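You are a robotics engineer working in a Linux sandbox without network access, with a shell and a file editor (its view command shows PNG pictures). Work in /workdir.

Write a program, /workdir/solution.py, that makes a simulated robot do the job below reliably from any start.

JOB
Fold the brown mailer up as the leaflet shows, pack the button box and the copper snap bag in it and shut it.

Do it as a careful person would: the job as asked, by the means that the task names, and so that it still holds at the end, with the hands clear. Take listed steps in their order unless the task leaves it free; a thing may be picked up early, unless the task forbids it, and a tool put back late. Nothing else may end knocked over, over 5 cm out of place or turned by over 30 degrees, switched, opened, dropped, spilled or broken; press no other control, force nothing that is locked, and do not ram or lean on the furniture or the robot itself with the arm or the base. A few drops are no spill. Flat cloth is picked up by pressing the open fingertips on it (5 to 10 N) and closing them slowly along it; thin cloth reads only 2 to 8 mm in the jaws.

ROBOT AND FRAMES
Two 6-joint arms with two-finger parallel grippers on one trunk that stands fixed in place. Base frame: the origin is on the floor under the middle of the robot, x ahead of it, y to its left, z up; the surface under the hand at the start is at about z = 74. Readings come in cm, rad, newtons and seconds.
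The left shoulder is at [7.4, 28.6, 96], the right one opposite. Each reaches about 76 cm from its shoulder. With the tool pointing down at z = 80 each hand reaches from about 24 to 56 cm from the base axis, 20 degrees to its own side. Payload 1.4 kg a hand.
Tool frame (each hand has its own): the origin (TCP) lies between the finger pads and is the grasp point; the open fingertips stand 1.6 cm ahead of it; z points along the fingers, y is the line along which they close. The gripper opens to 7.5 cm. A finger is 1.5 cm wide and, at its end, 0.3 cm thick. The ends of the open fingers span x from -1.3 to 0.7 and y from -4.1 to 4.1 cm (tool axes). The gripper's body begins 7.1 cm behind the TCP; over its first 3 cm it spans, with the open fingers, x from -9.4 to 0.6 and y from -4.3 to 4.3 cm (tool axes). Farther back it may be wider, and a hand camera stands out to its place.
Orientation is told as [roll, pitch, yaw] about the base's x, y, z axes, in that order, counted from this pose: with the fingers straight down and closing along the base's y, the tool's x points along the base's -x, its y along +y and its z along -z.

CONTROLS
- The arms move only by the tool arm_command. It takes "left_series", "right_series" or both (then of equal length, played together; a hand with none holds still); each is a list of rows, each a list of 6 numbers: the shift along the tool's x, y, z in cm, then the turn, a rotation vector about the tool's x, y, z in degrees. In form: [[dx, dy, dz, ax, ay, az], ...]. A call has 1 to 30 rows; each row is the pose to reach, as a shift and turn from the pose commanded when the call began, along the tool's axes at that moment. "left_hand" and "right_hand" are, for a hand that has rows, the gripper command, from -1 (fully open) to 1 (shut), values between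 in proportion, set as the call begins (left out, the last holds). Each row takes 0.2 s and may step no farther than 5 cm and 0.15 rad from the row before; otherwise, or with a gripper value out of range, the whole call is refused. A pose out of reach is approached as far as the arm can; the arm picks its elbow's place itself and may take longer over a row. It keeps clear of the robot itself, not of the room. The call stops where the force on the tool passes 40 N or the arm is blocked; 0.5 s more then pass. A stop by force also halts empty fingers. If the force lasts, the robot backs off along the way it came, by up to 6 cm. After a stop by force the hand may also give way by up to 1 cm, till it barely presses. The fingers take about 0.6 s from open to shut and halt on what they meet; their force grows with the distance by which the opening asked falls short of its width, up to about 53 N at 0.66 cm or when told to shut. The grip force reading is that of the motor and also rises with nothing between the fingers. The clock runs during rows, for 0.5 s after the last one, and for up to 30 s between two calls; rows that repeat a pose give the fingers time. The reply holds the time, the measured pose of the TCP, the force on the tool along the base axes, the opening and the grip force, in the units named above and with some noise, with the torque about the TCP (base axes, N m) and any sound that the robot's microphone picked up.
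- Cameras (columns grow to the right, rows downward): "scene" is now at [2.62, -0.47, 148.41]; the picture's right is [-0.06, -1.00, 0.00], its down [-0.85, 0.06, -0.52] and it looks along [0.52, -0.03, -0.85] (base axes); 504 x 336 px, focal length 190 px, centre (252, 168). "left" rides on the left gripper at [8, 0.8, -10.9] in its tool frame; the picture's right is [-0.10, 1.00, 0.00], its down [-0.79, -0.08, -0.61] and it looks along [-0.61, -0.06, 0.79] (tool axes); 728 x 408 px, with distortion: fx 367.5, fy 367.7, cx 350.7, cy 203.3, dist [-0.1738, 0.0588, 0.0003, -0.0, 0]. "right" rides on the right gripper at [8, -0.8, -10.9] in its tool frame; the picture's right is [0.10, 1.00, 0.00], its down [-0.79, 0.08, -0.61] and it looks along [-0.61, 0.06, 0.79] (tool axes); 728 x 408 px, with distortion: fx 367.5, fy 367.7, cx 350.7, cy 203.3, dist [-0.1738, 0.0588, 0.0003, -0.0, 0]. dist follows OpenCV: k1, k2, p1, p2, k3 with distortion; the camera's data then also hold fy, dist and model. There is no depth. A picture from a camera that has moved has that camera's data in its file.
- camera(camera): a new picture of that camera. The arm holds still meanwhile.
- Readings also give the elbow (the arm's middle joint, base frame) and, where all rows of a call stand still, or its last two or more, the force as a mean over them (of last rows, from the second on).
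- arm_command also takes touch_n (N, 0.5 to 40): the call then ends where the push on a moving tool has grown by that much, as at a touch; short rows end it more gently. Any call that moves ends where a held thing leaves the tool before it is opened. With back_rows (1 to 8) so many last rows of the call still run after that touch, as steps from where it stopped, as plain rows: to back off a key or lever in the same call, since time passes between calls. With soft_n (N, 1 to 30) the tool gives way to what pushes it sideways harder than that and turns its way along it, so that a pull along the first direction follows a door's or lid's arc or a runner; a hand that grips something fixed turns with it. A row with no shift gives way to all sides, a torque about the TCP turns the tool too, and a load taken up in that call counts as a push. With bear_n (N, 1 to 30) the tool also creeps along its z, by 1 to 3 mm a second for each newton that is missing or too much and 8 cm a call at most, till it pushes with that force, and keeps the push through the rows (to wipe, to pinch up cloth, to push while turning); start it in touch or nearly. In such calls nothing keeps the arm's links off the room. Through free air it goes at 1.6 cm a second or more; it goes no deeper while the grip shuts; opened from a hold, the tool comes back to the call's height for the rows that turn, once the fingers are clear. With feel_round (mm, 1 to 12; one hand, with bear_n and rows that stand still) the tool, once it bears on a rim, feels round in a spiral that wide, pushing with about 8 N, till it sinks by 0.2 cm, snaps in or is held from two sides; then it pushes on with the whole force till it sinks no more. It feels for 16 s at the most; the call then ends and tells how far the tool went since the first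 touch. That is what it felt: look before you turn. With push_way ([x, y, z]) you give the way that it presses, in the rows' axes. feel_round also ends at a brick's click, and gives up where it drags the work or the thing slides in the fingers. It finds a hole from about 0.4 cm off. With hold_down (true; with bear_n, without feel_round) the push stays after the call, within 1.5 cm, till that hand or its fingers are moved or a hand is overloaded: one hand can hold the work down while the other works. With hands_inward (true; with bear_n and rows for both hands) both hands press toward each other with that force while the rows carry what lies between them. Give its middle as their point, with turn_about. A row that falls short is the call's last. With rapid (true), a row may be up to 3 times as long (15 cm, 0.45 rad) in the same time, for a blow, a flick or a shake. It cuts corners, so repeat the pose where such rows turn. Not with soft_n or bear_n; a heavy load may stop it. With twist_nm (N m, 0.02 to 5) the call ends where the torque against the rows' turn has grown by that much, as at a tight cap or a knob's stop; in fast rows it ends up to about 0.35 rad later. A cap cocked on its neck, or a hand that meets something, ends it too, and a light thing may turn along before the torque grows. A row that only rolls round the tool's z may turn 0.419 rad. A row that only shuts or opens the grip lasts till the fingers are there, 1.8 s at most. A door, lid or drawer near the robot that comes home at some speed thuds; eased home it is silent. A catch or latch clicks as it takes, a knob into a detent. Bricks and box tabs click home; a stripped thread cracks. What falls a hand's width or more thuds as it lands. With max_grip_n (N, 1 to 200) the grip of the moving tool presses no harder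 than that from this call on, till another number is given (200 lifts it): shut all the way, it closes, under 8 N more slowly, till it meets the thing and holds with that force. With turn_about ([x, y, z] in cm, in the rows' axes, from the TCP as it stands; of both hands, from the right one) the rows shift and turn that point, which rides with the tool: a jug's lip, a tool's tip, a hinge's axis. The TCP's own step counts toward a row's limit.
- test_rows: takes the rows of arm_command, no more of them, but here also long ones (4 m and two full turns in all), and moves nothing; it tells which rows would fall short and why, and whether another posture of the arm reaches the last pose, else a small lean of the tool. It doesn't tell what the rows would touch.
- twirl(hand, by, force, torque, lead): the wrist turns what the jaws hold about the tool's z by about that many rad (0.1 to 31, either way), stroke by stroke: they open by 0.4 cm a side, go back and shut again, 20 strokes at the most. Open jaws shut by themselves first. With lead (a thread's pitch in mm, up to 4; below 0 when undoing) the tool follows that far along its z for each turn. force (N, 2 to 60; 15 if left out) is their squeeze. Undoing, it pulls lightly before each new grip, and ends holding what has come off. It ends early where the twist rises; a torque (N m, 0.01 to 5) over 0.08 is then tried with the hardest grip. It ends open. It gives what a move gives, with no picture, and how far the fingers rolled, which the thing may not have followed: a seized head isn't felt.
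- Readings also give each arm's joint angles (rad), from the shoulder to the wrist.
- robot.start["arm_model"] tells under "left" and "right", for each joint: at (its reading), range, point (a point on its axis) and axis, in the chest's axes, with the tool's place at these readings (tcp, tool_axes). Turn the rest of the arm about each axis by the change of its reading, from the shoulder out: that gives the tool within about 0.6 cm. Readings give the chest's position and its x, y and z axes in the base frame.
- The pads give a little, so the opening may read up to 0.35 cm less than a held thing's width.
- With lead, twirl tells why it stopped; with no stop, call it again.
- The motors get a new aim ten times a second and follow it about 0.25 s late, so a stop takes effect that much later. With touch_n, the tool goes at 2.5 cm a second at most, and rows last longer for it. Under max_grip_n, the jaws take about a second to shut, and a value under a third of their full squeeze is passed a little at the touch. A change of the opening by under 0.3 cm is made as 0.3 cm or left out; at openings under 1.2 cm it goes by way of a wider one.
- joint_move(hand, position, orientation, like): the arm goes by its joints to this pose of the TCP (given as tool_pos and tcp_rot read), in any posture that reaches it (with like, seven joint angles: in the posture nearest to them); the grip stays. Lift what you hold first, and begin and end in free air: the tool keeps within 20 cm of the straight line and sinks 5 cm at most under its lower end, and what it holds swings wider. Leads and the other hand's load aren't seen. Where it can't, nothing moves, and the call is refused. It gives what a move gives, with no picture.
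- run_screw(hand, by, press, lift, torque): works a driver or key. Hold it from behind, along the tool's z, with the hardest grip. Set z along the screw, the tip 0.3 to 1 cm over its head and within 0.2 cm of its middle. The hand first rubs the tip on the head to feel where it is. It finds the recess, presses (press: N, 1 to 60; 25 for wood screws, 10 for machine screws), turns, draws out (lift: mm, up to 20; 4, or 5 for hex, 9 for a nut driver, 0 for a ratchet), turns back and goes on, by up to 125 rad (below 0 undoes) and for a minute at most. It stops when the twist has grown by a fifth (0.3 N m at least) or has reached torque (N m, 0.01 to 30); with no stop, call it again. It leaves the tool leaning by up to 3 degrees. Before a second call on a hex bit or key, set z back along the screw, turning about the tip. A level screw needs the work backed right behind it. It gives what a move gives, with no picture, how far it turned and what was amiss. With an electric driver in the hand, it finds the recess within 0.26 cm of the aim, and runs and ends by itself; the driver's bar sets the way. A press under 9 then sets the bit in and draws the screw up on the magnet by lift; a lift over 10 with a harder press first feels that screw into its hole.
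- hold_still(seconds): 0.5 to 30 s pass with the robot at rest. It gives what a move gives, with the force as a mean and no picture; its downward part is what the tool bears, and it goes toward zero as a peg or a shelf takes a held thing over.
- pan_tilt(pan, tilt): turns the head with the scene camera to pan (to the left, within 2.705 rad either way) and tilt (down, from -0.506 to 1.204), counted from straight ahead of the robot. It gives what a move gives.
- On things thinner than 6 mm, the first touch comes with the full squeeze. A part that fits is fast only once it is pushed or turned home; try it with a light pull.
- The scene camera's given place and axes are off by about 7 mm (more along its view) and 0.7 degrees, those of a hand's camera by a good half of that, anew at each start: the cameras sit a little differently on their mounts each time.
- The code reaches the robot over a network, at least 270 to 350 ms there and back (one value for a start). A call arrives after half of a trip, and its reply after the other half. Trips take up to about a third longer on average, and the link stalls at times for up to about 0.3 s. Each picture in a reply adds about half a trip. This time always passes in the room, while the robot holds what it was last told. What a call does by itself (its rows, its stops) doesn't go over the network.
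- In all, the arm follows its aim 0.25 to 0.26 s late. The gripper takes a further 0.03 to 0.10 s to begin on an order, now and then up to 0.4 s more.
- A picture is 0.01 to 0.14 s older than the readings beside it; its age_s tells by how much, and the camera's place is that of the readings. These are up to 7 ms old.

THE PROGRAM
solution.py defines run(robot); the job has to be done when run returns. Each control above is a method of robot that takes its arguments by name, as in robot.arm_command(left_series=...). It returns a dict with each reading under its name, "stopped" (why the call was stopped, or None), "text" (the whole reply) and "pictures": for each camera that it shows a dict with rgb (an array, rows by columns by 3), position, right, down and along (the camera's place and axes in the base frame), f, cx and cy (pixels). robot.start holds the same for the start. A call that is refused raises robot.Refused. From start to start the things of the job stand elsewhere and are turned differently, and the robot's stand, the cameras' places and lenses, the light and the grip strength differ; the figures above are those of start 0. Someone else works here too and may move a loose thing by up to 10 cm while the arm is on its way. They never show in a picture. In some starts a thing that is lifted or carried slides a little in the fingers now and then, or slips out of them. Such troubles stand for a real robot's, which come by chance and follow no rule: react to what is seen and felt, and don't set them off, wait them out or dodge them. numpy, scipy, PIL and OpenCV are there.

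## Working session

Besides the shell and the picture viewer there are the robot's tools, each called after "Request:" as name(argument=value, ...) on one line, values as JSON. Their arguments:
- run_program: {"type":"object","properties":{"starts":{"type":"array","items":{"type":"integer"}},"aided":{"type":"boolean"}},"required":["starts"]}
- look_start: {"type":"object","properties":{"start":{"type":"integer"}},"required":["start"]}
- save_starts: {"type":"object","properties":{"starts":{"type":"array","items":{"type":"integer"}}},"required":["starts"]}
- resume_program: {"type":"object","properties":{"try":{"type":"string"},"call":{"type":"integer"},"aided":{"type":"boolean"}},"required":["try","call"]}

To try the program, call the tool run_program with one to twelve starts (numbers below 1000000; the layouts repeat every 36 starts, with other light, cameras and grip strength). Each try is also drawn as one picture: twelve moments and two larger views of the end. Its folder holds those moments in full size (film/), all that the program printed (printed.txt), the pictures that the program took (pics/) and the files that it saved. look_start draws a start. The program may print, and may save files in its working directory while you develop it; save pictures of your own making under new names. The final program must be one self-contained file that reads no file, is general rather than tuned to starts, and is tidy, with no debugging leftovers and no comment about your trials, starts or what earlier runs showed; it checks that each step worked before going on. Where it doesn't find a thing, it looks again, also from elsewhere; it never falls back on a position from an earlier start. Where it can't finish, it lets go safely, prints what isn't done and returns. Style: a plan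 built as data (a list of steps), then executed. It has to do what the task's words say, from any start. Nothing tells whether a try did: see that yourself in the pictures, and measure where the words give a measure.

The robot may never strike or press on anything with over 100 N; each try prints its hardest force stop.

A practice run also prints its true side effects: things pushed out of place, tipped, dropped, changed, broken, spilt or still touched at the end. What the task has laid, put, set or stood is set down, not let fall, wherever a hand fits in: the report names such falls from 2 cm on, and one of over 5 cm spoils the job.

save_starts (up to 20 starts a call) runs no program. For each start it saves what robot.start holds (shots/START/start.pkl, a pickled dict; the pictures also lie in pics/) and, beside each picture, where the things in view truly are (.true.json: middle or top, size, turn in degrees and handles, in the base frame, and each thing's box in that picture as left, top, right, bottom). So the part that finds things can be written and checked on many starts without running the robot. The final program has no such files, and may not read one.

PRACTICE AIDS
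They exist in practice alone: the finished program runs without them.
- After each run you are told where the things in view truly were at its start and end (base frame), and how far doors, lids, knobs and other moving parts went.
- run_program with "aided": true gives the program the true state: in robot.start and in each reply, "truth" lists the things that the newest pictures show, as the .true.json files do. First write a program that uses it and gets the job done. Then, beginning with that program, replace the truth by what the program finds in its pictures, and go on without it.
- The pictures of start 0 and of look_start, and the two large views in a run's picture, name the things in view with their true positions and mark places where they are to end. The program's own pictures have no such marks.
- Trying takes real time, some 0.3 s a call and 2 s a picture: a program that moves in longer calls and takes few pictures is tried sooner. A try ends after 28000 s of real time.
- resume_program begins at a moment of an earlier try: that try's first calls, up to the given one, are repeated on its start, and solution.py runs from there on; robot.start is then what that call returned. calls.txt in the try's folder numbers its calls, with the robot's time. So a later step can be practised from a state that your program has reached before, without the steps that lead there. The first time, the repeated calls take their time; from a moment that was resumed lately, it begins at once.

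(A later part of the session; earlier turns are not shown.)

```bash
cd /workdir; ls; ls src dev; wc -l src/* dev/steps.py; cat src/a_geom.py src/b_arm.py
```

```text
dev
kin.py
lay.py
pics
runs
shots
solution.py
src
start0
v
dev:
arm.py
bot2.py
bot3.py
cal.pkl
cam.py
e1.py
e10.py
e11.py
e12.py
e13.py
e14.py
e15.py
e16.py
e17.py
e18.py
e2.py
e3.py
e4.py
e5.py
e6.py
e7.py
e8.py
e9.py
fit.py
g1.py
lay2.py
lay3.py
lib.py
mk.sh
model.py
mont.py
off.py
pnp.pkl
self.pkl
shape.py
show.sh
steps.py
t1.py
t10.py
t11.py
t12.py
t13.py
t14.py
t15.py
t16.py
t17.py
t18.py
t2.py
t3.py
t4.py
t5.py
t6.py
t7.py
t8.py
t9.py
u1.py
u2.py
u3.py
u4.py
u5.py
u6.py
zoom.py

src:
a_geom.py
b_arm.py
c_mailer.py
d_hands.py
e_vision.py
  113 src/a_geom.py
  182 src/b_arm.py
   74 src/c_mailer.py
   80 src/d_hands.py
  282 src/e_vision.py
  220 dev/steps.py
  951 total
"""Fold a roll-end mailer from its flat blank, pack two things in it and shut it.

Lengths are in cm, angles in degrees (joint angles in rad), forces in N.  The mailer's frame has its
origin on the table under the middle of the bottom, u along the front wall and v towards the lid.
The arms are soft, so every move is an Aim: a true tool pose and the wrench to be exerted there.
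"""
import itertools
import re

import cv2
import numpy as np
from scipy.linalg import block_diag
from scipy.ndimage import gaussian_filter, map_coordinates
from scipy.spatial import cKDTree
from scipy.spatial.transform import Rotation

TABLE = 74.0
HANDS = ('left', 'right')
SIDE = {'left': -1, 'right': 1}
OTHER = {'left': 'right', 'right': 'left'}
X, Y, UP = np.eye(3)


class Trouble(Exception):
    """A move or a check went wrong."""


# ---------------------------------------------------------------------------------------- geometry

def sind(a):
    return np.sin(np.radians(a))


def cosd(a):
    return np.cos(np.radians(a))


def wrap(a):
    return (a + 180) % 360 - 180


def unit(v):
    return np.asarray(v, float) / np.linalg.norm(v)


def cross(a, b):
    return np.array([a[1] * b[2] - a[2] * b[1], a[2] * b[0] - a[0] * b[2], a[0] * b[1] - a[1] * b[0]])


def polar(a):
    return np.array([cosd(a), sind(a)])


def rot(axis, a):
    x, y, z = unit(axis)
    K = np.array([[0, -z, y], [z, 0, -x], [-y, x, 0]])
    return np.eye(3) + sind(a) * K + (1 - cosd(a)) * K @ K


def pose(point, R=np.eye(3)):
    T = np.eye(4)
    T[:3, :3], T[:3, 3] = R, point
    return T


def on_table(x, y, yaw):
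    return pose([x, y, TABLE], rot(UP, yaw))


def about(point, axis, a):
    """Turn by a about a line."""
    R = rot(axis, a)
    return pose(point - R @ point, R)


def inverse(T):
    return pose(-T[:3, :3].T @ T[:3, 3], T[:3, :3].T)


def apply(T, points):
    return np.asarray(points, float) @ T[:3, :3].T + T[:3, 3]


def frame(z, x):
    """Axes with this z and with x as near to the given x as can be."""
    z = unit(z)
    x = unit(x - z * np.dot(x, z))
    return np.column_stack([x, cross(z, x), z])


def twist(v):
    return pose(v[:3], Rotation.from_rotvec(v[3:6], degrees=True).as_matrix())


def untwist(T):
    return np.r_[T[:3, 3], Rotation.from_matrix(T[:3, :3]).as_rotvec(degrees=True)]


def yaw_of(T):
    return np.degrees(np.arctan2(T[1, 0], T[0, 0]))


def inside(polygon, points):
    a, b = polygon[None], np.roll(polygon, -1, 0)[None]
    x, y = points[:, :1], points[:, 1:2]
    crossing = a[..., 0] + (y - a[..., 1]) * (b[..., 0] - a[..., 0]) / (b[..., 1] - a[..., 1] + 1e-12)
    return (((a[..., 1] > y) != (b[..., 1] > y)) & (x < crossing)).sum(1) % 2 == 1


def grid(*axes):
    return np.stack(np.meshgrid(*axes, indexing='ij'), -1).reshape(-1, len(axes))


# ----------------------------------------------------------------------------------------- the arm

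TOOL_DOWN = np.diag([-1., 1., -1.])
UPPER_ARM, FOREARM, ELBOW_BEND, WRIST_LINK = 26.4, 25.224, 0.2402, 7.4
WRIST_TO_TCP = np.array([4.4, 0, 16.63])
FINGERTIP = 1.6
JOINT_RANGE = np.array([[-2.583, 2.583], [-1.536, 2.059], [0.25, 3.054],
                        [-1.536, 1.536], [-1.536, 1.536], [-2.059, 2.059]])
STIFFNESS = np.array([1.3, 1.3, 1.3, 0.19, 0.19, 0.18])     # N m a degree, in the motors' control
SAG = np.array([0, 0.04, 0.03, 0.7, 0.65, 0])               # degrees a N m, unseen by the readings
PLAY = np.array([0.17, 0.04, 0, 0.02, 0.07, 0.05])          # degrees, unseen by the readings
FRICTION = np.array([0.29, 0.82, 0.55, 0.45, 0.38, 0.47])   # degrees by which a moving joint trails


def arm_base(hand):
    return np.array([6., -30. * SIDE[hand], 96.])


def chain(hand, q):
    """Points on the six joint axes, the axes and the tool's pose."""
    ahead = np.array([np.cos(q[0]), np.sin(q[0]), 0])
    across = np.array([-ahead[1], ahead[0], 0])
    upper, fore, link = (np.sin(a) * ahead + np.cos(a) * UP
                         for a in (q[1], q[1] + q[2] - ELBOW_BEND, q[1] + q[2] + q[3]))
    points = np.cumsum([arm_base(hand), 2 * ahead, UPPER_ARM * upper, FOREARM * fore,
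                        WRIST_LINK * link, 0 * UP], axis=0)
    z = link * np.cos(q[4]) + across * np.sin(q[4])
    x0 = cross(across, link)
    x = x0 * np.cos(q[5]) + cross(z, x0) * np.sin(q[5])
    R = np.column_stack([x, cross(z, x), z])
    return points, np.array([UP, across, across, across, -x0, z]), pose(points[4] + R @ WRIST_TO_TCP, R)


def forward(hand, q):
    return chain(hand, q)[2]


def joints_for(hand, T):
    """Joint angles for a tool pose, and by how many degrees they keep from their limits."""
    x, z = T[:3, 0], T[:3, 2]
    wrist = T[:3, 3] - T[:3, :3] @ WRIST_TO_TCP - arm_base(hand)
    yaw = np.arctan2(wrist[1], wrist[0])
    ahead = np.array([np.cos(yaw), np.sin(yaw), 0])
    across = np.array([-ahead[1], ahead[0], 0])
    link = unit(z - across * (z @ across))
    out, up = (wrist - WRIST_LINK * link) @ ahead - 2, (wrist - WRIST_LINK * link)[2]
    span = np.hypot(out, up)
    bend = np.arccos(np.clip((span**2 - UPPER_ARM**2 - FOREARM**2) / (2 * UPPER_ARM * FOREARM), -1, 1))
    shoulder = np.arctan2(out, up) - np.arctan2(FOREARM * np.sin(bend), UPPER_ARM + FOREARM * np.cos(bend))
    pitch = np.arctan2(link @ ahead, link[2]) % (2 * np.pi) - shoulder - bend - ELBOW_BEND
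    x0 = cross(across, link)
    q = np.array([yaw, shoulder, bend + ELBOW_BEND, pitch, np.arcsin(np.clip(z @ across, -1, 1)),
                  np.arctan2(cross(x0, x) @ z, x0 @ x)])
    margin = np.degrees(np.minimum(q - JOINT_RANGE[:, 0], JOINT_RANGE[:, 1] - q)).min()
    return q, min(margin, 8 * (UPPER_ARM + FOREARM - span))


def joint_torques(hand, q, wrench):
    """N m at the joints for a wrench (N, N cm) at the TCP."""
    points, axes, T = chain(hand, q)
    return (np.cross(axes, T[:3, 3] - points) @ wrench[:3] + axes @ wrench[3:]) / 100


def weight_torques(hand, q):
    points, axes, T = chain(hand, q)
    middles = np.array([points[0], points[1:3].mean(0), points[2:4].mean(0), points[3:5].mean(0),
                        points[4], apply(T, [-3, 0, -10])])
    masses = np.array([0, 1.2, 1.0, 0.4, 0.4, 0.8])
    beyond = np.cumsum(masses[::-1])[::-1, None]
    levers = np.cumsum((masses[:, None] * middles)[::-1], axis=0)[::-1] - beyond * points
    return 0.0981 * (levers[:, 0] * axes[:, 1] - levers[:, 1] * axes[:, 0])


def true_pose(hand, q, way, errors):
    """Where the tool truly is at these readings; errors: six joint offsets and a twist of the stand."""
    bent = q + np.radians(errors[:6] + SAG * weight_torques(hand, q) - PLAY * way)
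    return pose([35, 0, TABLE]) @ twist(errors[6:12]) @ pose([-35, 0, -TABLE]) @ forward(hand, bent)


def joint_path(hand, start, end, step):
    a, b = joints_for(hand, start)[0], joints_for(hand, end)[0]
    count = int(np.abs(b - a).max() / step) + 1
    return [forward(hand, a + (b - a) * k / count) for k in range(1, count)] + [end]


def rod(a, b, radius, rings):
    a, b = np.asarray(a, float), np.asarray(b, float)
    R = frame(b - a, np.eye(3)[np.abs(b - a).argmin()])
    ring = radius * polar(np.arange(0, 360, 36)).T @ R[:, :2].T
    return np.vstack([a + (b - a) * t + ring for t in np.linspace(0, 1, rings)])


FINGER = np.array([(x, y, FINGERTIP - d) for d in np.linspace(0, 8.1, 8)
                   for x in np.linspace(0.7, -0.65 - 0.87 * d, 2 + int(d / 1.5))
                   for y in (0, np.interp(d, [0, 4.5, 7.5], [0.3, 1.2, 2.5]))])
RAIL = grid(np.linspace(-9.4, 0.6, 6), np.linspace(-4.3, 4.3, 5), [-7.1, -9.3])
GRIPPER_MOTOR = rod([-4.4, 0, -10], [-4.4, 0, -19.5], 3, 5)
CAMERA_ARM = np.vstack([rod([-1, 0, -12.6], [7, 0, -12.4], 0.7, 4), rod([8, 0, -11], [9.4, 0, -12.9], 1.8, 2)])


def arm_parts(hand, T, gap):
    """Points on the skin of an arm: one array for each convex part, the two fingers first."""
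    points, axes, _ = chain(hand, joints_for(hand, T)[0])
    tool = [(FINGER + [0, gap / 2, 0]) * [1, s, 1] for s in (1, -1)]
    tool += [RAIL, GRIPPER_MOTOR, CAMERA_ARM - [0, 0.8 * SIDE[hand], 0]]
    return [apply(T, part) for part in tool] + [
        rod(points[4] + 4 * axes[4], points[4] + 9.5 * axes[4], 3, 3),
        rod(points[3] - 3.5 * axes[3], points[3] + 3.5 * axes[3], 3.2, 3),
        rod(points[3], points[2], 3.5, 8), rod(points[2], points[1], 4.5, 4)]


def arm_points(hand, T, gap):
    return np.vstack(arm_parts(hand, T, gap))


def reach_margin(hand, T):
    """How far, in degrees or the like, a pose keeps from the joints' limits and from the trunk."""
    camera, wrist = apply(T, [[8.7, 0, -12], -WRIST_TO_TCP])
    trunk = min(max(camera[0] - 19.5, camera[2] - 91), T[0, 3] - 24, wrist[0] - 22)
    return min(joints_for(hand, T)[1], 5 * trunk)


class Aim:
    """A true tool pose, and the wrench (N, N cm about the TCP) that the tool is to exert there."""
    __array_ufunc__ = None

    def __init__(self, T, wrench=np.zeros(6)):
        self.T, self.wrench = T, wrench

    def __rmatmul__(self, M):
        return Aim(M @ self.T, (self.wrench.reshape(2, 3) @ M[:3, :3].T).ravel())

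    def back(self, distance):
        """The same pose drawn back along the fingers, in free air."""
        return Aim(self.T @ pose([0, 0, -distance]))

    def up(self, height):
        return Aim(pose(height * UP) @ self.T)

    def steps_to(self, end, shift, turn):
        move = untwist(inverse(self.T) @ end.T)
        length = np.linalg.norm(move[:3]) + np.linalg.norm(end.wrench[:3] - self.wrench[:3]) / 4
        return max(1, int(np.ceil(max(length / shift, np.linalg.norm(move[3:]) / turn) - 1e-6)))

    def towards(self, end, count):
        move = untwist(inverse(self.T) @ end.T)
        return [Aim(self.T @ twist(move * k), self.wrench * (1 - k) + end.wrench * k)
                for k in np.arange(1, count + 1) / count]


def in_step(starts, paths, shift, turn):
    """Short steps along the hands' paths, as many for one hand as for the other."""
    steps = {hand: [starts[hand]] for hand in paths}
    for k in range(max(map(len, paths.values()))):
        ends = {hand: path[min(k, len(path) - 1)] for hand, path in paths.items()}
        count = max(steps[hand][-1].steps_to(end, shift, turn) for hand, end in ends.items())
        for hand, end in ends.items():
            steps[hand] += steps[hand][-1].towards(end, count)
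    return {hand: path[1:] for hand, path in steps.items()}


def tip_aim(point, z, x, offset=0., force=(0, 0, 0)):
    """Aim that brings the fingertip which lies at offset along the tool's y to a point."""
    R = frame(z, x)
    lever = R @ [0, offset, FINGERTIP]
    return Aim(pose(point - lever, R), np.r_[force, cross(lever, force)])


def tip_on(point, z, x, force=0.):
    """Aim that sets the lowest corner of the shut fingers on a level surface and presses."""
    R = frame(z, x)
    return tip_aim(point + UP * (0.65 * abs(R[2, 0]) + 0.17 * abs(R[2, 1])), z, x, 0, -force * UP)


def sighting(hand, target, lean, pitch, roll, distance):
    """Aim from which a hand's camera sees a point just above the fingers."""
    R = rot(X, SIDE[hand] * lean) @ rot(Y, -pitch) @ TOOL_DOWN @ rot(UP, SIDE[hand] * roll)
    return Aim(pose(target - R @ (distance * np.array([-sind(24), 0, cosd(24)]) + [8, 0, -10.9]), R))


PARKED = {hand: Aim(pose([27, -38 * s, 97], rot(UP, -20 * s) @ rot(Y, -20) @ TOOL_DOWN))
          for hand, s in SIDE.items()}
```

```bash
cd /workdir; cat src/c_mailer.py src/d_hands.py
```

```text
# -------------------------------------------------------------------------------------- the mailer

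CARD = 0.3
HALF_LENGTH, HALF_WIDTH = 8.83, 5.17
FRONT_EDGE, LID_CREASE, TUCK_CREASE, TUCK_EDGE = 11.21, 11.27, 21.2, 26.75
EAR_CREASE, WING_CREASE = 8.47, 7.73
LID_HINGE = np.array([0, 5.2, 6.25])
LID_DEPTH = TUCK_CREASE - LID_CREASE


def arc(u, v, radius, start, end):
    return [tuple([u, v] + radius * polar(a)) for a in np.linspace(start, end, 5)]


def make_panels():
    """Name: parent, a point on the crease, the way across the crease, outline on the flat blank."""
    panels = {
        'bottom': (None, (0, 0), (0, 1), [(-8.83, -5.17), (8.83, -5.17), (8.83, 5.17), (-8.83, 5.17)]),
        'front': ('bottom', (0, -5.17), (0, -1), [(-8.5, -5.17), (-8.5, -11.21), *arc(0, -11.21, 1.12, 180, 0),
                                                  (8.5, -11.21), (8.5, -5.17)]),
        'back': ('bottom', (0, 5.17), (0, 1), [(-8.5, 5.17), (8.5, 5.17), (8.5, 11.3), (-8.5, 11.3)]),
        'lid': ('back', (0, 11.27), (0, 1), [(-7.73, 11.27), (7.73, 11.27), (7.73, 21.2), (-7.73, 21.2)]),
        'tuck': ('lid', (0, 21.2), (0, 1), [(7.29, 21.2), *arc(5.09, 24.55, 2.2, 0, 90),
                                            *arc(-5.09, 24.55, 2.2, 90, 180), (-7.29, 21.2)])}
    paired = {
        'outer': ('bottom', [(8.83, -5.33), (14.93, -5.33), (14.93, 5.33), (8.83, 5.33)]),
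        'top': ('outer', [(14.93, -5.33), (15.6, -5.33), (15.6, 5.33), (14.93, 5.33)]),
        'inner': ('top', [(15.6, -4.94), (21.59, -4.65), (21.59, 4.65), (15.6, 4.94)]),
        'back ear': ('back', [(8.47, 5.6), (12.9, 5.6), (13.25, 5.95), (13.25, 9.6), (10.7, 11.02), (8.47, 11.19)]),
        'front ear': ('front', [(8.47, -11.09), (10.7, -10.94), (13.23, -9.5), (13.23, -5.92), (12.9, -5.57),
                                (8.47, -5.57)]),
        'wing': ('lid', [(7.73, 11.6), (8.7, 11.8), (9.6, 12.15), (10.5, 12.8), (11.3, 13.6), (12.2, 14.77),
                         (12.95, 16.0), (12.95, 18.97), (7.73, 20.83)])}
    for hand, s in SIDE.items():
        for name, (parent, outline) in paired.items():
            parent = f'{hand} {parent}' if parent in paired else parent
            panels[f'{hand} {name}'] = (parent, (s * outline[0][0], 0), (s, 0), [(s * u, v) for u, v in outline][::s])
    return panels


PANELS = make_panels()
NAMES = list(PANELS)
PARENT = [-1] + [NAMES.index(PANELS[name][0]) for name in NAMES[1:]]
CARRIES = np.linalg.inv(np.eye(len(NAMES)) - np.equal.outer(range(len(NAMES)), PARENT)) > 0.5
CREASE_POINT = np.array([[*p[1], 0.] for p in PANELS.values()])
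CREASE_AXIS = np.array([[p[2][1], -p[2][0], 0.] for p in PANELS.values()])
OUTLINES = [np.array(p[3]) for p in PANELS.values()]


def panel_frames(folds):
    """Frames that take points of the flat blank to the folded mailer; folds: name -> angle."""
    frames = [pose([0, 0, CARD / 2])]
    for i in range(1, len(NAMES)):
        frames.append(frames[PARENT[i]] @ about(CREASE_POINT[i], CREASE_AXIS[i], folds.get(NAMES[i], 0)))
    return np.array(frames)


def place_points(frames, owners, points):
    return np.einsum('nij,nj->ni', frames[owners, :3, :3], points) + frames[owners, :3, 3]


def make_skin():
    points = grid(np.arange(-21.5, 22, 0.6), np.arange(-11.1, 27, 0.6), [0.])
    found = [np.flatnonzero(inside(outline, points)) for outline in OUTLINES]
    return np.repeat(np.arange(len(NAMES)), [len(k) for k in found]), points[np.concatenate(found)]


SKIN_OWNER, SKIN = make_skin()


def mailer_points(M, folds):
    return apply(M, place_points(panel_frames(folds), SKIN_OWNER, SKIN))




# --------------------------------------------------------------------------------------- the hands

class Hands:
    """Leads the two tools along Aims, given what is known of the errors in their readings."""

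    def __init__(self, robot):
        self.robot, self.reply, self.clicks = robot, robot.start, 0
        self.errors = {hand: np.zeros(12) for hand in HANDS}
        self.way = {hand: np.zeros(6) for hand in HANDS}
        self.command = {hand: self.read(hand) for hand in HANDS}
        self.goal = {hand: Aim(self.true(hand)) for hand in HANDS}

    def call(self, control, **arguments):
        try:
            reply = getattr(self.robot, control)(**arguments)
        except self.robot.Refused as refusal:
            raise Trouble(f'{control} was refused: {refusal}')
        if 'left_tool_pos' in reply:
            self.reply = reply
        self.clicks += 'click' in reply['text']
        return reply

    def wait(self, seconds):
        self.call('hold_still', seconds=seconds)

    def gap(self, hand):
        return self.reply[f'{hand}_finger_gap']

    def read(self, hand):
        R = Rotation.from_euler('xyz', self.reply[f'{hand}_tcp_rot']).as_matrix() @ TOOL_DOWN
        return pose(self.reply[f'{hand}_tool_pos'], R)

    def true(self, hand):
        q = joints_for(hand, self.read(hand))[0]
        lag = np.degrees(joints_for(hand, self.command[hand])[0] - q)
        load = STIFFNESS * (lag - np.clip(lag, -FRICTION, FRICTION))
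        return true_pose(hand, q - np.radians(SAG * load), self.way[hand], self.errors[hand])

    def joints(self, hand, aim):
        """Joint angles to ask for, so that the tool comes to the aim and exerts its wrench."""
        T = aim.T
        for _ in range(3):
            T = T @ inverse(true_pose(hand, joints_for(hand, T)[0], 0, self.errors[hand])) @ aim.T
        q = joints_for(hand, T)[0]
        return q + np.radians((1 / STIFFNESS + SAG) * joint_torques(hand, q, aim.wrench))

    def swing_to(self, hand, aim):
        """Go by the robot's own joint move, which needs no knowledge of the last command."""
        turn = Rotation.from_matrix(aim.T[:3, :3] @ TOOL_DOWN).as_euler('xyz')
        self.call('joint_move', hand=hand, position=aim.T[:3, 3].tolist(), orientation=turn.tolist())
        self.command[hand], self.goal[hand] = aim.T, aim

    def move(self, paths, gaps=None, shift=1.5, turn=5.7, **options):
        """Go through the Aims of one hand or both; False if a held thing left the tool on the way."""
        commands = {}
        for hand, aims in in_step(self.goal, paths, shift, turn).items():
            last, commands[hand] = self.joints(hand, self.goal[hand]), []
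            for aim in aims:
                q = self.joints(hand, aim)
                self.way[hand], last = np.clip(self.way[hand] + np.degrees(q - last) / 0.15, -1, 1), q
                commands[hand].append(Aim(forward(hand, q + np.radians((FRICTION + PLAY) * self.way[hand]))))
            self.goal[hand] = aims[-1]
        rows = in_step({hand: Aim(T) for hand, T in self.command.items()}, commands, 4.9, 8.5)
        options.update({f'{hand}_hand': float(np.clip(1 - gap / 3.75, -1, 1)) for hand, gap in (gaps or {}).items()})
        for first in range(0, max(map(len, rows.values())), 30):
            for hand in rows:
                part = rows[hand][first:first + 30]
                options[f'{hand}_series'] = [untwist(inverse(self.command[hand]) @ row.T).tolist() for row in part]
            reply = self.call('arm_command', **options)
            for hand in rows:
                self.command[hand] = self.read(hand) if reply['stopped'] else rows[hand][first:first + 30][-1].T
            short = max(map(float, re.findall(r'short by ([\d.]+) cm', reply['text'])), default=0)
            if reply['stopped'] or short > 2.5:
                self.goal.update({hand: Aim(self.true(hand)) for hand in rows})
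                if 'held thing' in (reply['stopped'] or ''):
                    return False
                raise Trouble(reply['stopped'] or 'a pose was out of reach')
        return True
```

```bash
cd /workdir; cat src/e_vision.py
```

```text
# ---------------------------------------------------------------------------------------- pictures

def make_marks():
    """Points along the panels' edges and round the two slots: owner, point, way out of the card."""
    slots = [np.array([(8 * s, -1.1), (8 * s, 1.1), (8.41 * s, 1.1), (8.41 * s, -1.1)][::s]) for s in (1, -1)]
    owners, points, outward = [], [], []
    for owner, loop in [*enumerate(OUTLINES), *((0, slot) for slot in slots)]:
        for a, b in zip(loop, np.roll(loop, -1, 0)):
            count = max(1, round(np.linalg.norm(b - a) / 0.5))
            owners += [owner] * count
            points += [[*(a + (b - a) * (k + 0.5) / count), 0] for k in range(count)]
            outward += [cross([*unit(b - a), 0], UP)] * count
    return np.array(owners), np.array(points), np.array(outward)


MARK_OWNER, MARKS, MARK_OUT = make_marks()
MARK_IN_SLOT = (MARK_OWNER == 0) & (np.abs(MARKS[:, :2]) < [8.6, 2]).all(1)


def first_panel(frames, eye, points):
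    """The panel that the ray to each point meets first (-1: none), and at what share of the way."""
    found, share = np.full(len(points), -1), np.full(len(points), np.inf)
    for i, F in enumerate(frames):
        start, rays = (eye - F[:3, 3]) @ F[:3, :3], (points - eye) @ F[:3, :3]
        t = (np.sign(start[2]) * CARD / 2 - start[2]) / (rays[:, 2] + 1e-12)
        hits = start[:2] + t[:, None] * rays[:, :2]
        k = np.flatnonzero((t > 0) & (t < share) & (hits > OUTLINES[i].min(0)).all(1)
                           & (hits < OUTLINES[i].max(0)).all(1))
        k = k[inside(OUTLINES[i], hits[k])]
        found[k], share[k] = i, t[k]
    return found, share


def camera_pose(picture):
    return pose(picture['position'], frame(picture['along'], np.asarray(picture['right'])))


class Sheet:
    """A level grid over the table, on which pictures are laid out as if seen from above."""

    def __init__(self, middle, half, scale, height=0.):
        self.corner, self.scale, self.z = np.asarray(middle[:2]) - half, scale, TABLE + height
        self.shape = tuple((2 * scale * np.broadcast_to(half, 2)).astype(int) + 1)
        self.points = self.at(grid(*map(np.arange, self.shape)))

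    def at(self, cells):
        return np.c_[self.corner + np.atleast_2d(cells) / self.scale, np.full(len(np.atleast_2d(cells)), self.z)]

    def shadow(self, eye, frames):
        """The mailer's panels as cast on the sheet from an eye."""
        mask = np.zeros(self.shape, np.float32)
        for F, outline in zip(frames, OUTLINES):
            rays = outline @ F[:3, :2].T + F[:3, 3] - eye
            cast = eye[:2] + rays[:, :2] * (self.z - eye[2]) / rays[:, 2:]
            cv2.fillPoly(mask, [((cast - self.corner)[:, ::-1] * self.scale * 16).astype(np.int32)], 1, shift=4)
        return mask


class View:
    """A picture.  Hue, the log of green over red, is low on the table, higher on card, highest on grey."""

    def __init__(self, camera, picture):
        self.camera, self.given = camera, camera_pose(picture)
        self.focal = np.array([picture['f'], picture.get('fy', picture['f'])])
        self.centre, self.distortion = np.array([picture['cx'], picture['cy']]), picture.get('dist', (0, 0))
        rgb = picture['rgb'].astype(np.float32) + 5
        red, green, blue = np.moveaxis(rgb, 2, 0)
        red[:] = np.where(red > 254, np.maximum(red, green * (green / blue)**0.65), red)    # mend burnt-out red
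        rgb = gaussian_filter(rgb, (0.7, 0.7, 0))
        soft = np.log(gaussian_filter(rgb, (0.8, 0.8, 0)))
        self.light, self.hue, self.blue = np.log(rgb[..., 1]), soft[..., 1] - soft[..., 0], soft[..., 2] - soft[..., 0]
        self.free = np.pad(np.ones(np.array(self.hue.shape) - 4, np.float32), 2)
        self.C, self.table_hue, self.card_hue = self.given, None, None

    def project(self, points):
        seen = (points - self.C[:3, 3]) @ self.C[:3, :3]
        flat = seen[:, :2] / np.maximum(seen[:, 2:], 0.01)
        flat /= np.maximum(1, np.linalg.norm(flat, axis=1, keepdims=True) / 2)
        r2 = (flat**2).sum(1, keepdims=True)
        return flat * (1 + self.distortion[0] * r2 + self.distortion[1] * r2**2) * self.focal + self.centre

    @staticmethod
    def sample(image, pixels):
        return map_coordinates(image, [pixels[..., 1], pixels[..., 0]], order=1)

    def hide(self, parts):
        """Leave out what these convex parts of the arms cover."""
        for part in parts:
            part = part[(part - self.C[:3, 3]) @ self.C[:3, 2] > 2]
            if len(part) > 2:
                hull = cv2.convexHull(self.project(part).astype(np.int32))
                cv2.fillConvexPoly(self.free, hull, 0)
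                cv2.polylines(self.free, [hull], True, 0, 7 if self.camera == 'scene' else 25)

    def lay(self, sheet, *images):
        pixels = self.project(sheet.points)
        return [self.sample(image, pixels).reshape(sheet.shape) for image in images]

    def learn_hues(self, middle):
        """Split the brown round a point into table and card."""
        hue, blue, free = self.lay(Sheet(middle, 30, 2), self.hue, self.blue, self.free)
        hue = hue[(free > 0.5) & (blue < -0.25) & (hue > -0.55) & (hue < -0.06)]
        if len(hue) < 200:
            raise Trouble('the table is not in view')
        tones = np.percentile(hue, [10, 90])
        for _ in range(4):
            tones = np.array([np.median(hue[hue <= tones.mean()]), np.median(hue[hue >= tones.mean()])])
        self.table_hue, self.card_hue = tones

    def cardness(self):
        """1 on card, -1 on other things, 0 where the arms are."""
        off = (self.hue - self.card_hue) / 0.075
        return np.clip(2 - 2 * np.maximum(np.abs(off), (self.blue + 0.5) / 0.3), -1, 1) * self.free

    def seek(self, M, folds, reach, turns, pull=0.):
        """The pose near M at which the mailer's outline covers most card, and the share covered."""
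        frames, small, large = panel_frames(folds), Sheet(M[:3, 3], 40, 2), Sheet(M[:3, 3], 40 + reach, 2)
        card, free = self.lay(large, self.cardness(), self.free)
        shifts = Sheet([0, 0], reach, 2).points * [1, 1, 0]
        best = -np.inf
        for turn in turns:
            turned = M @ pose(0 * UP, rot(UP, turn))
            shadow = small.shadow(self.C[:3, 3], turned @ frames)
            scores = cv2.matchTemplate(card, shadow, cv2.TM_CCORR).ravel()
            scores -= pull * ((shifts**2).sum(1) + turn**2 / 9)
            k = scores.argmax()
            if scores[k] > best:
                seen = cv2.matchTemplate(free, shadow, cv2.TM_CCORR).ravel()[k]
                best, result = scores[k], (pose(shifts[k]) @ turned, scores[k] / max(seen, shadow.sum() / 3))
        return result

    def edges(self, frames, among=slice(None)):
        """The marks that should show: owner, point, pixel, normal in the picture, whether card is behind."""
        eye = self.C[:3, 3]
        facing = np.einsum('ij,ij->i', frames[:, :3, 2], eye - frames[:, :3, 3])
        k = np.arange(len(MARKS))[among]
        local = MARKS[k] + np.outer(np.sign(facing[MARK_OWNER[k]]), UP) * CARD / 2
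        points = place_points(frames, MARK_OWNER[k], local)
        pixels = self.project(points)
        ok = (self.sample(self.free, pixels) > 0.5) & (
            np.abs(facing[MARK_OWNER[k]]) > 0.17 * np.linalg.norm(points - eye, axis=1))
        k, local, points, pixels = k[ok], local[ok], points[ok], pixels[ok]
        owners = MARK_OWNER[k]
        out, up = np.einsum('nij,nj->ni', frames[owners, :3, :3], MARK_OUT[k]), frames[owners, :3, 2]
        along = self.project(points + 0.05 * np.cross(up, out)) - pixels
        normals = along[:, ::-1] * [1, -1] / np.linalg.norm(along, axis=1, keepdims=True)
        spread = ((self.project(points + 0.05 * out) - pixels) * normals).sum(1, keepdims=True) / 0.05
        normals *= np.sign(spread)
        aside = out * np.clip(2.5 / np.abs(spread), 0.2, 2)
        front = first_panel(frames, eye, points - aside)[0]
        behind, share = first_panel(frames, eye, points + aside)
        alike = np.abs(np.einsum('ij,ij->i', up, frames[behind, :3, 2])) > 0.9
        ok = (front == owners) & (first_panel(frames, eye, points - 0.1 * out)[0] == owners) & np.where(
            MARK_IN_SLOT[k], np.abs(spread[:, 0]) > 7, (behind < 0) | ((share > 0.97) & ~alike))
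        return owners[ok], local[ok], pixels[ok], normals[ok], ((behind >= 0) & ~MARK_IN_SLOT[k])[ok]

    def contrast(self, pixels, normals, on_card):
        """How much like an edge of the card the picture is at these pixels."""
        step = self.sample(self.light, pixels - normals) - self.sample(self.light, pixels + normals)
        inner, outer = (self.sample(self.hue, pixels + k * normals) - self.card_hue for k in (-2.5, 2.5))
        tint = np.abs(self.sample(self.hue, pixels - normals) - self.sample(self.hue, pixels + normals))
        ok = (np.abs(inner) < 0.09) & np.where(on_card, np.abs(outer) < 0.09, np.abs(outer) > np.abs(inner) + 0.025)
        return ok * (self.sample(self.free, pixels) > 0.5) * (np.abs(step) + np.where(on_card, 0, tint))

    def match(self, frames, reach):
        """Marks with an edge within reach (cm): owner, point, pixel of the edge, normal, reach in pixels."""
        owners, local, pixels, normals, on_card = self.edges(frames)
        distance = np.linalg.norm(place_points(frames, owners, local) - self.C[:3, 3], axis=1)
        span = np.maximum(reach * self.focal[0] / distance, 2)
        ticks = np.linspace(-1, 1, 2 * int(span.max(initial=2) * 1.5) + 1)
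        offsets = span[:, None] * ticks
        contrast = self.contrast(pixels[:, None] + offsets[..., None] * normals[:, None], normals[:, None],
                                 on_card[:, None])
        before, here, after = contrast[:, :-2], contrast[:, 1:-1], contrast[:, 2:]
        worth = np.minimum(here, 0.2) * (here >= before) * (here >= after) * (1 - ticks[1:-1]**2 / 2)
        k = np.arange(len(owners)), worth.argmax(1)
        between = (before[k] - after[k]) / (before[k] - 2 * here[k] + after[k] - 1e-9) / 2
        offset = offsets[:, 1:-1][k] + np.clip(between, -0.5, 0.5) * span * (ticks[1] - ticks[0])
        ok = worth[k] > 0.03
        self.found, self.expected = ok.sum(), len(ok)
        return owners[ok], local[ok], (pixels + offset[:, None] * normals)[ok], normals[ok], span[ok]


# -------------------------------------------------------------------------- the state of the world

ERRORS = {'left': slice(0, 18), 'right': slice(18, 36), 'scene': slice(36, 42)}
STAND, FOLDS, KNOWN = slice(42, 45), slice(45, 61), 61
ARM_SPREAD = [1, 1, 1, 2, 2, 2, 0.8, 0.5, 0.4, 0.4, 0.8, 0.6, 0.25, 0.25, 0.6, 0.2, 0.2, 0.2]
SCENE_SPREAD = [0.7, 0.7, 1.2, 0.7, 0.7, 0.7]
JITTER = np.array([0.06, 0.06, 0.06, 0.12, 0.12, 0.12])


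def state_frames(state):
    return on_table(*state[STAND]) @ panel_frames(dict(zip(NAMES[1:], state[FOLDS])))


class Eyes:
    """Fits the mailer's pose and folds, and the errors of the arms and cameras, to pictures."""

    def __init__(self, hands):
        self.hands, self.hues = hands, {}
        self.state = np.zeros(KNOWN)
        self.spread = np.diag(np.square(2 * ARM_SPREAD + SCENE_SPREAD + [1] * 19))
        pictures = hands.robot.start['pictures']
        self.mounts = {hand: inverse(hands.read(hand)) @ camera_pose(pictures[hand]) for hand in HANDS}

    def place(self, view, errors):
        if view.camera == 'scene':
            return view.given @ twist(errors)
        mount = self.mounts[view.camera]
        q = joints_for(view.camera, view.given @ inverse(mount))[0]
        return true_pose(view.camera, q, view.way, errors) @ mount @ twist(errors[12:])

    def take(self, camera):
        view = View(camera, self.hands.call('camera', camera=camera)['pictures'][camera])
        view.way, view.C = self.hands.way.get(camera), None
        view.C = self.place(view, self.state[ERRORS[camera]])
        for hand in HANDS:
            parts = arm_parts(hand, self.hands.true(hand), self.hands.gap(hand))
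            view.hide(parts[:3] if hand == camera else parts)
        view.table_hue, view.card_hue = self.hues.get(camera, (None, None))
        return view

    def misfit(self, view, state, jitter, matches):
        """Distances of the marks from their edges, and their derivatives by the state and by the jitter."""
        owners, local, pixels, normals, _ = matches
        errors, frames = state[ERRORS[view.camera]], state_frames(state)
        C = self.place(view, errors)
        view.C = C @ twist(jitter)
        points = place_points(frames, owners, local)
        here = view.project(points)
        slope = np.column_stack([((view.project(points + 1e-3 * e) - here) * normals).sum(1) / 1e-3 for e in (X, Y, UP)])
        turning = lambda centre: np.radians(np.cross(points - centre, slope))
        by_jitter = -np.c_[slope @ C[:3, :3], turning(C[:3, 3]) @ C[:3, :3]]
        by_state = np.zeros((len(points), KNOWN))
        by_state[:, ERRORS[view.camera]] = by_jitter @ np.column_stack(
            [untwist(inverse(C) @ self.place(view, errors + 1e-3 * e)) / 1e-3 for e in np.eye(len(errors))])
        by_state[:, STAND] = np.c_[slope[:, :2], turning(frames[0, :3, 3])[:, 2]]
        for i, F in enumerate(frames[1:], 1):
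            by_state[:, FOLDS.start + i - 1] = CARRIES[i, owners] * (
                turning(apply(F, CREASE_POINT[i])) @ F[:3, :3] @ CREASE_AXIS[i])
        return ((here - pixels) * normals).sum(1), by_state, by_jitter

    def fit(self, views, spread, reaches, hints=()):
        """The likeliest state, with its spread; hints are first matches for each view."""
        mean = np.r_[self.state, np.zeros(6 * len(views))]
        known = block_diag(np.linalg.inv(spread), *[np.diag(JITTER**-2)] * len(views))
        x, jitters = mean.copy(), [slice(KNOWN + 6 * k, KNOWN + 6 * k + 6) for k in range(len(views))]
        for reach in [None] * bool(hints) + list(reaches):
            matches = [view.match(state_frames(x), reach) for view in views] if reach else hints
            for _ in range(2):
                curve, slope = known.copy(), known @ (x - mean)
                for view, jitter, match in zip(views, jitters, matches):
                    J = np.zeros((len(match[0]), len(x)))
                    distance, J[:, :KNOWN], J[:, jitter] = self.misfit(view, x, x[jitter], match)
                    weight = 1 / (1 + (3 * distance / match[-1])**2) / 1.5**2
                    curve += J.T @ (weight[:, None] * J)
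                    slope += J.T @ (weight * distance)
                x = x - np.linalg.solve(curve, slope)
            for view, jitter in zip(views, jitters):
                view.C = self.place(view, x[ERRORS[view.camera]]) @ twist(x[jitter])
        return x[:KNOWN], np.linalg.inv(curve)[:KNOWN, :KNOWN]

    def calibrate(self, view):
        """Learn from one view of the flat blank; False if its edges were not made out."""
        M = on_table(*self.state[STAND])
        if view.camera not in self.hues:
            view.learn_hues(apply(M, [0, 6, 0]))
        seeming = view.seek(M, {}, 9, range(-12, 13, 2), pull=1)[0]
        owners, local, pixels, normals, _ = view.edges(seeming @ panel_frames({}))
        hint = owners, local, pixels, normals, np.full(len(owners), 200)
        state, spread = self.fit([view], self.spread, (1.6, 1, 0.6, 0.35, 0.2), [hint])
        if view.found < max(50, 0.55 * view.expected):
            return False
        self.state, self.spread = state, spread
        self.hues[view.camera] = view.table_hue, view.card_hue
        for hand in HANDS:
            self.hands.errors[hand] = state[ERRORS[hand]]
            self.hands.goal[hand] = Aim(self.hands.true(hand))
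        return True
```

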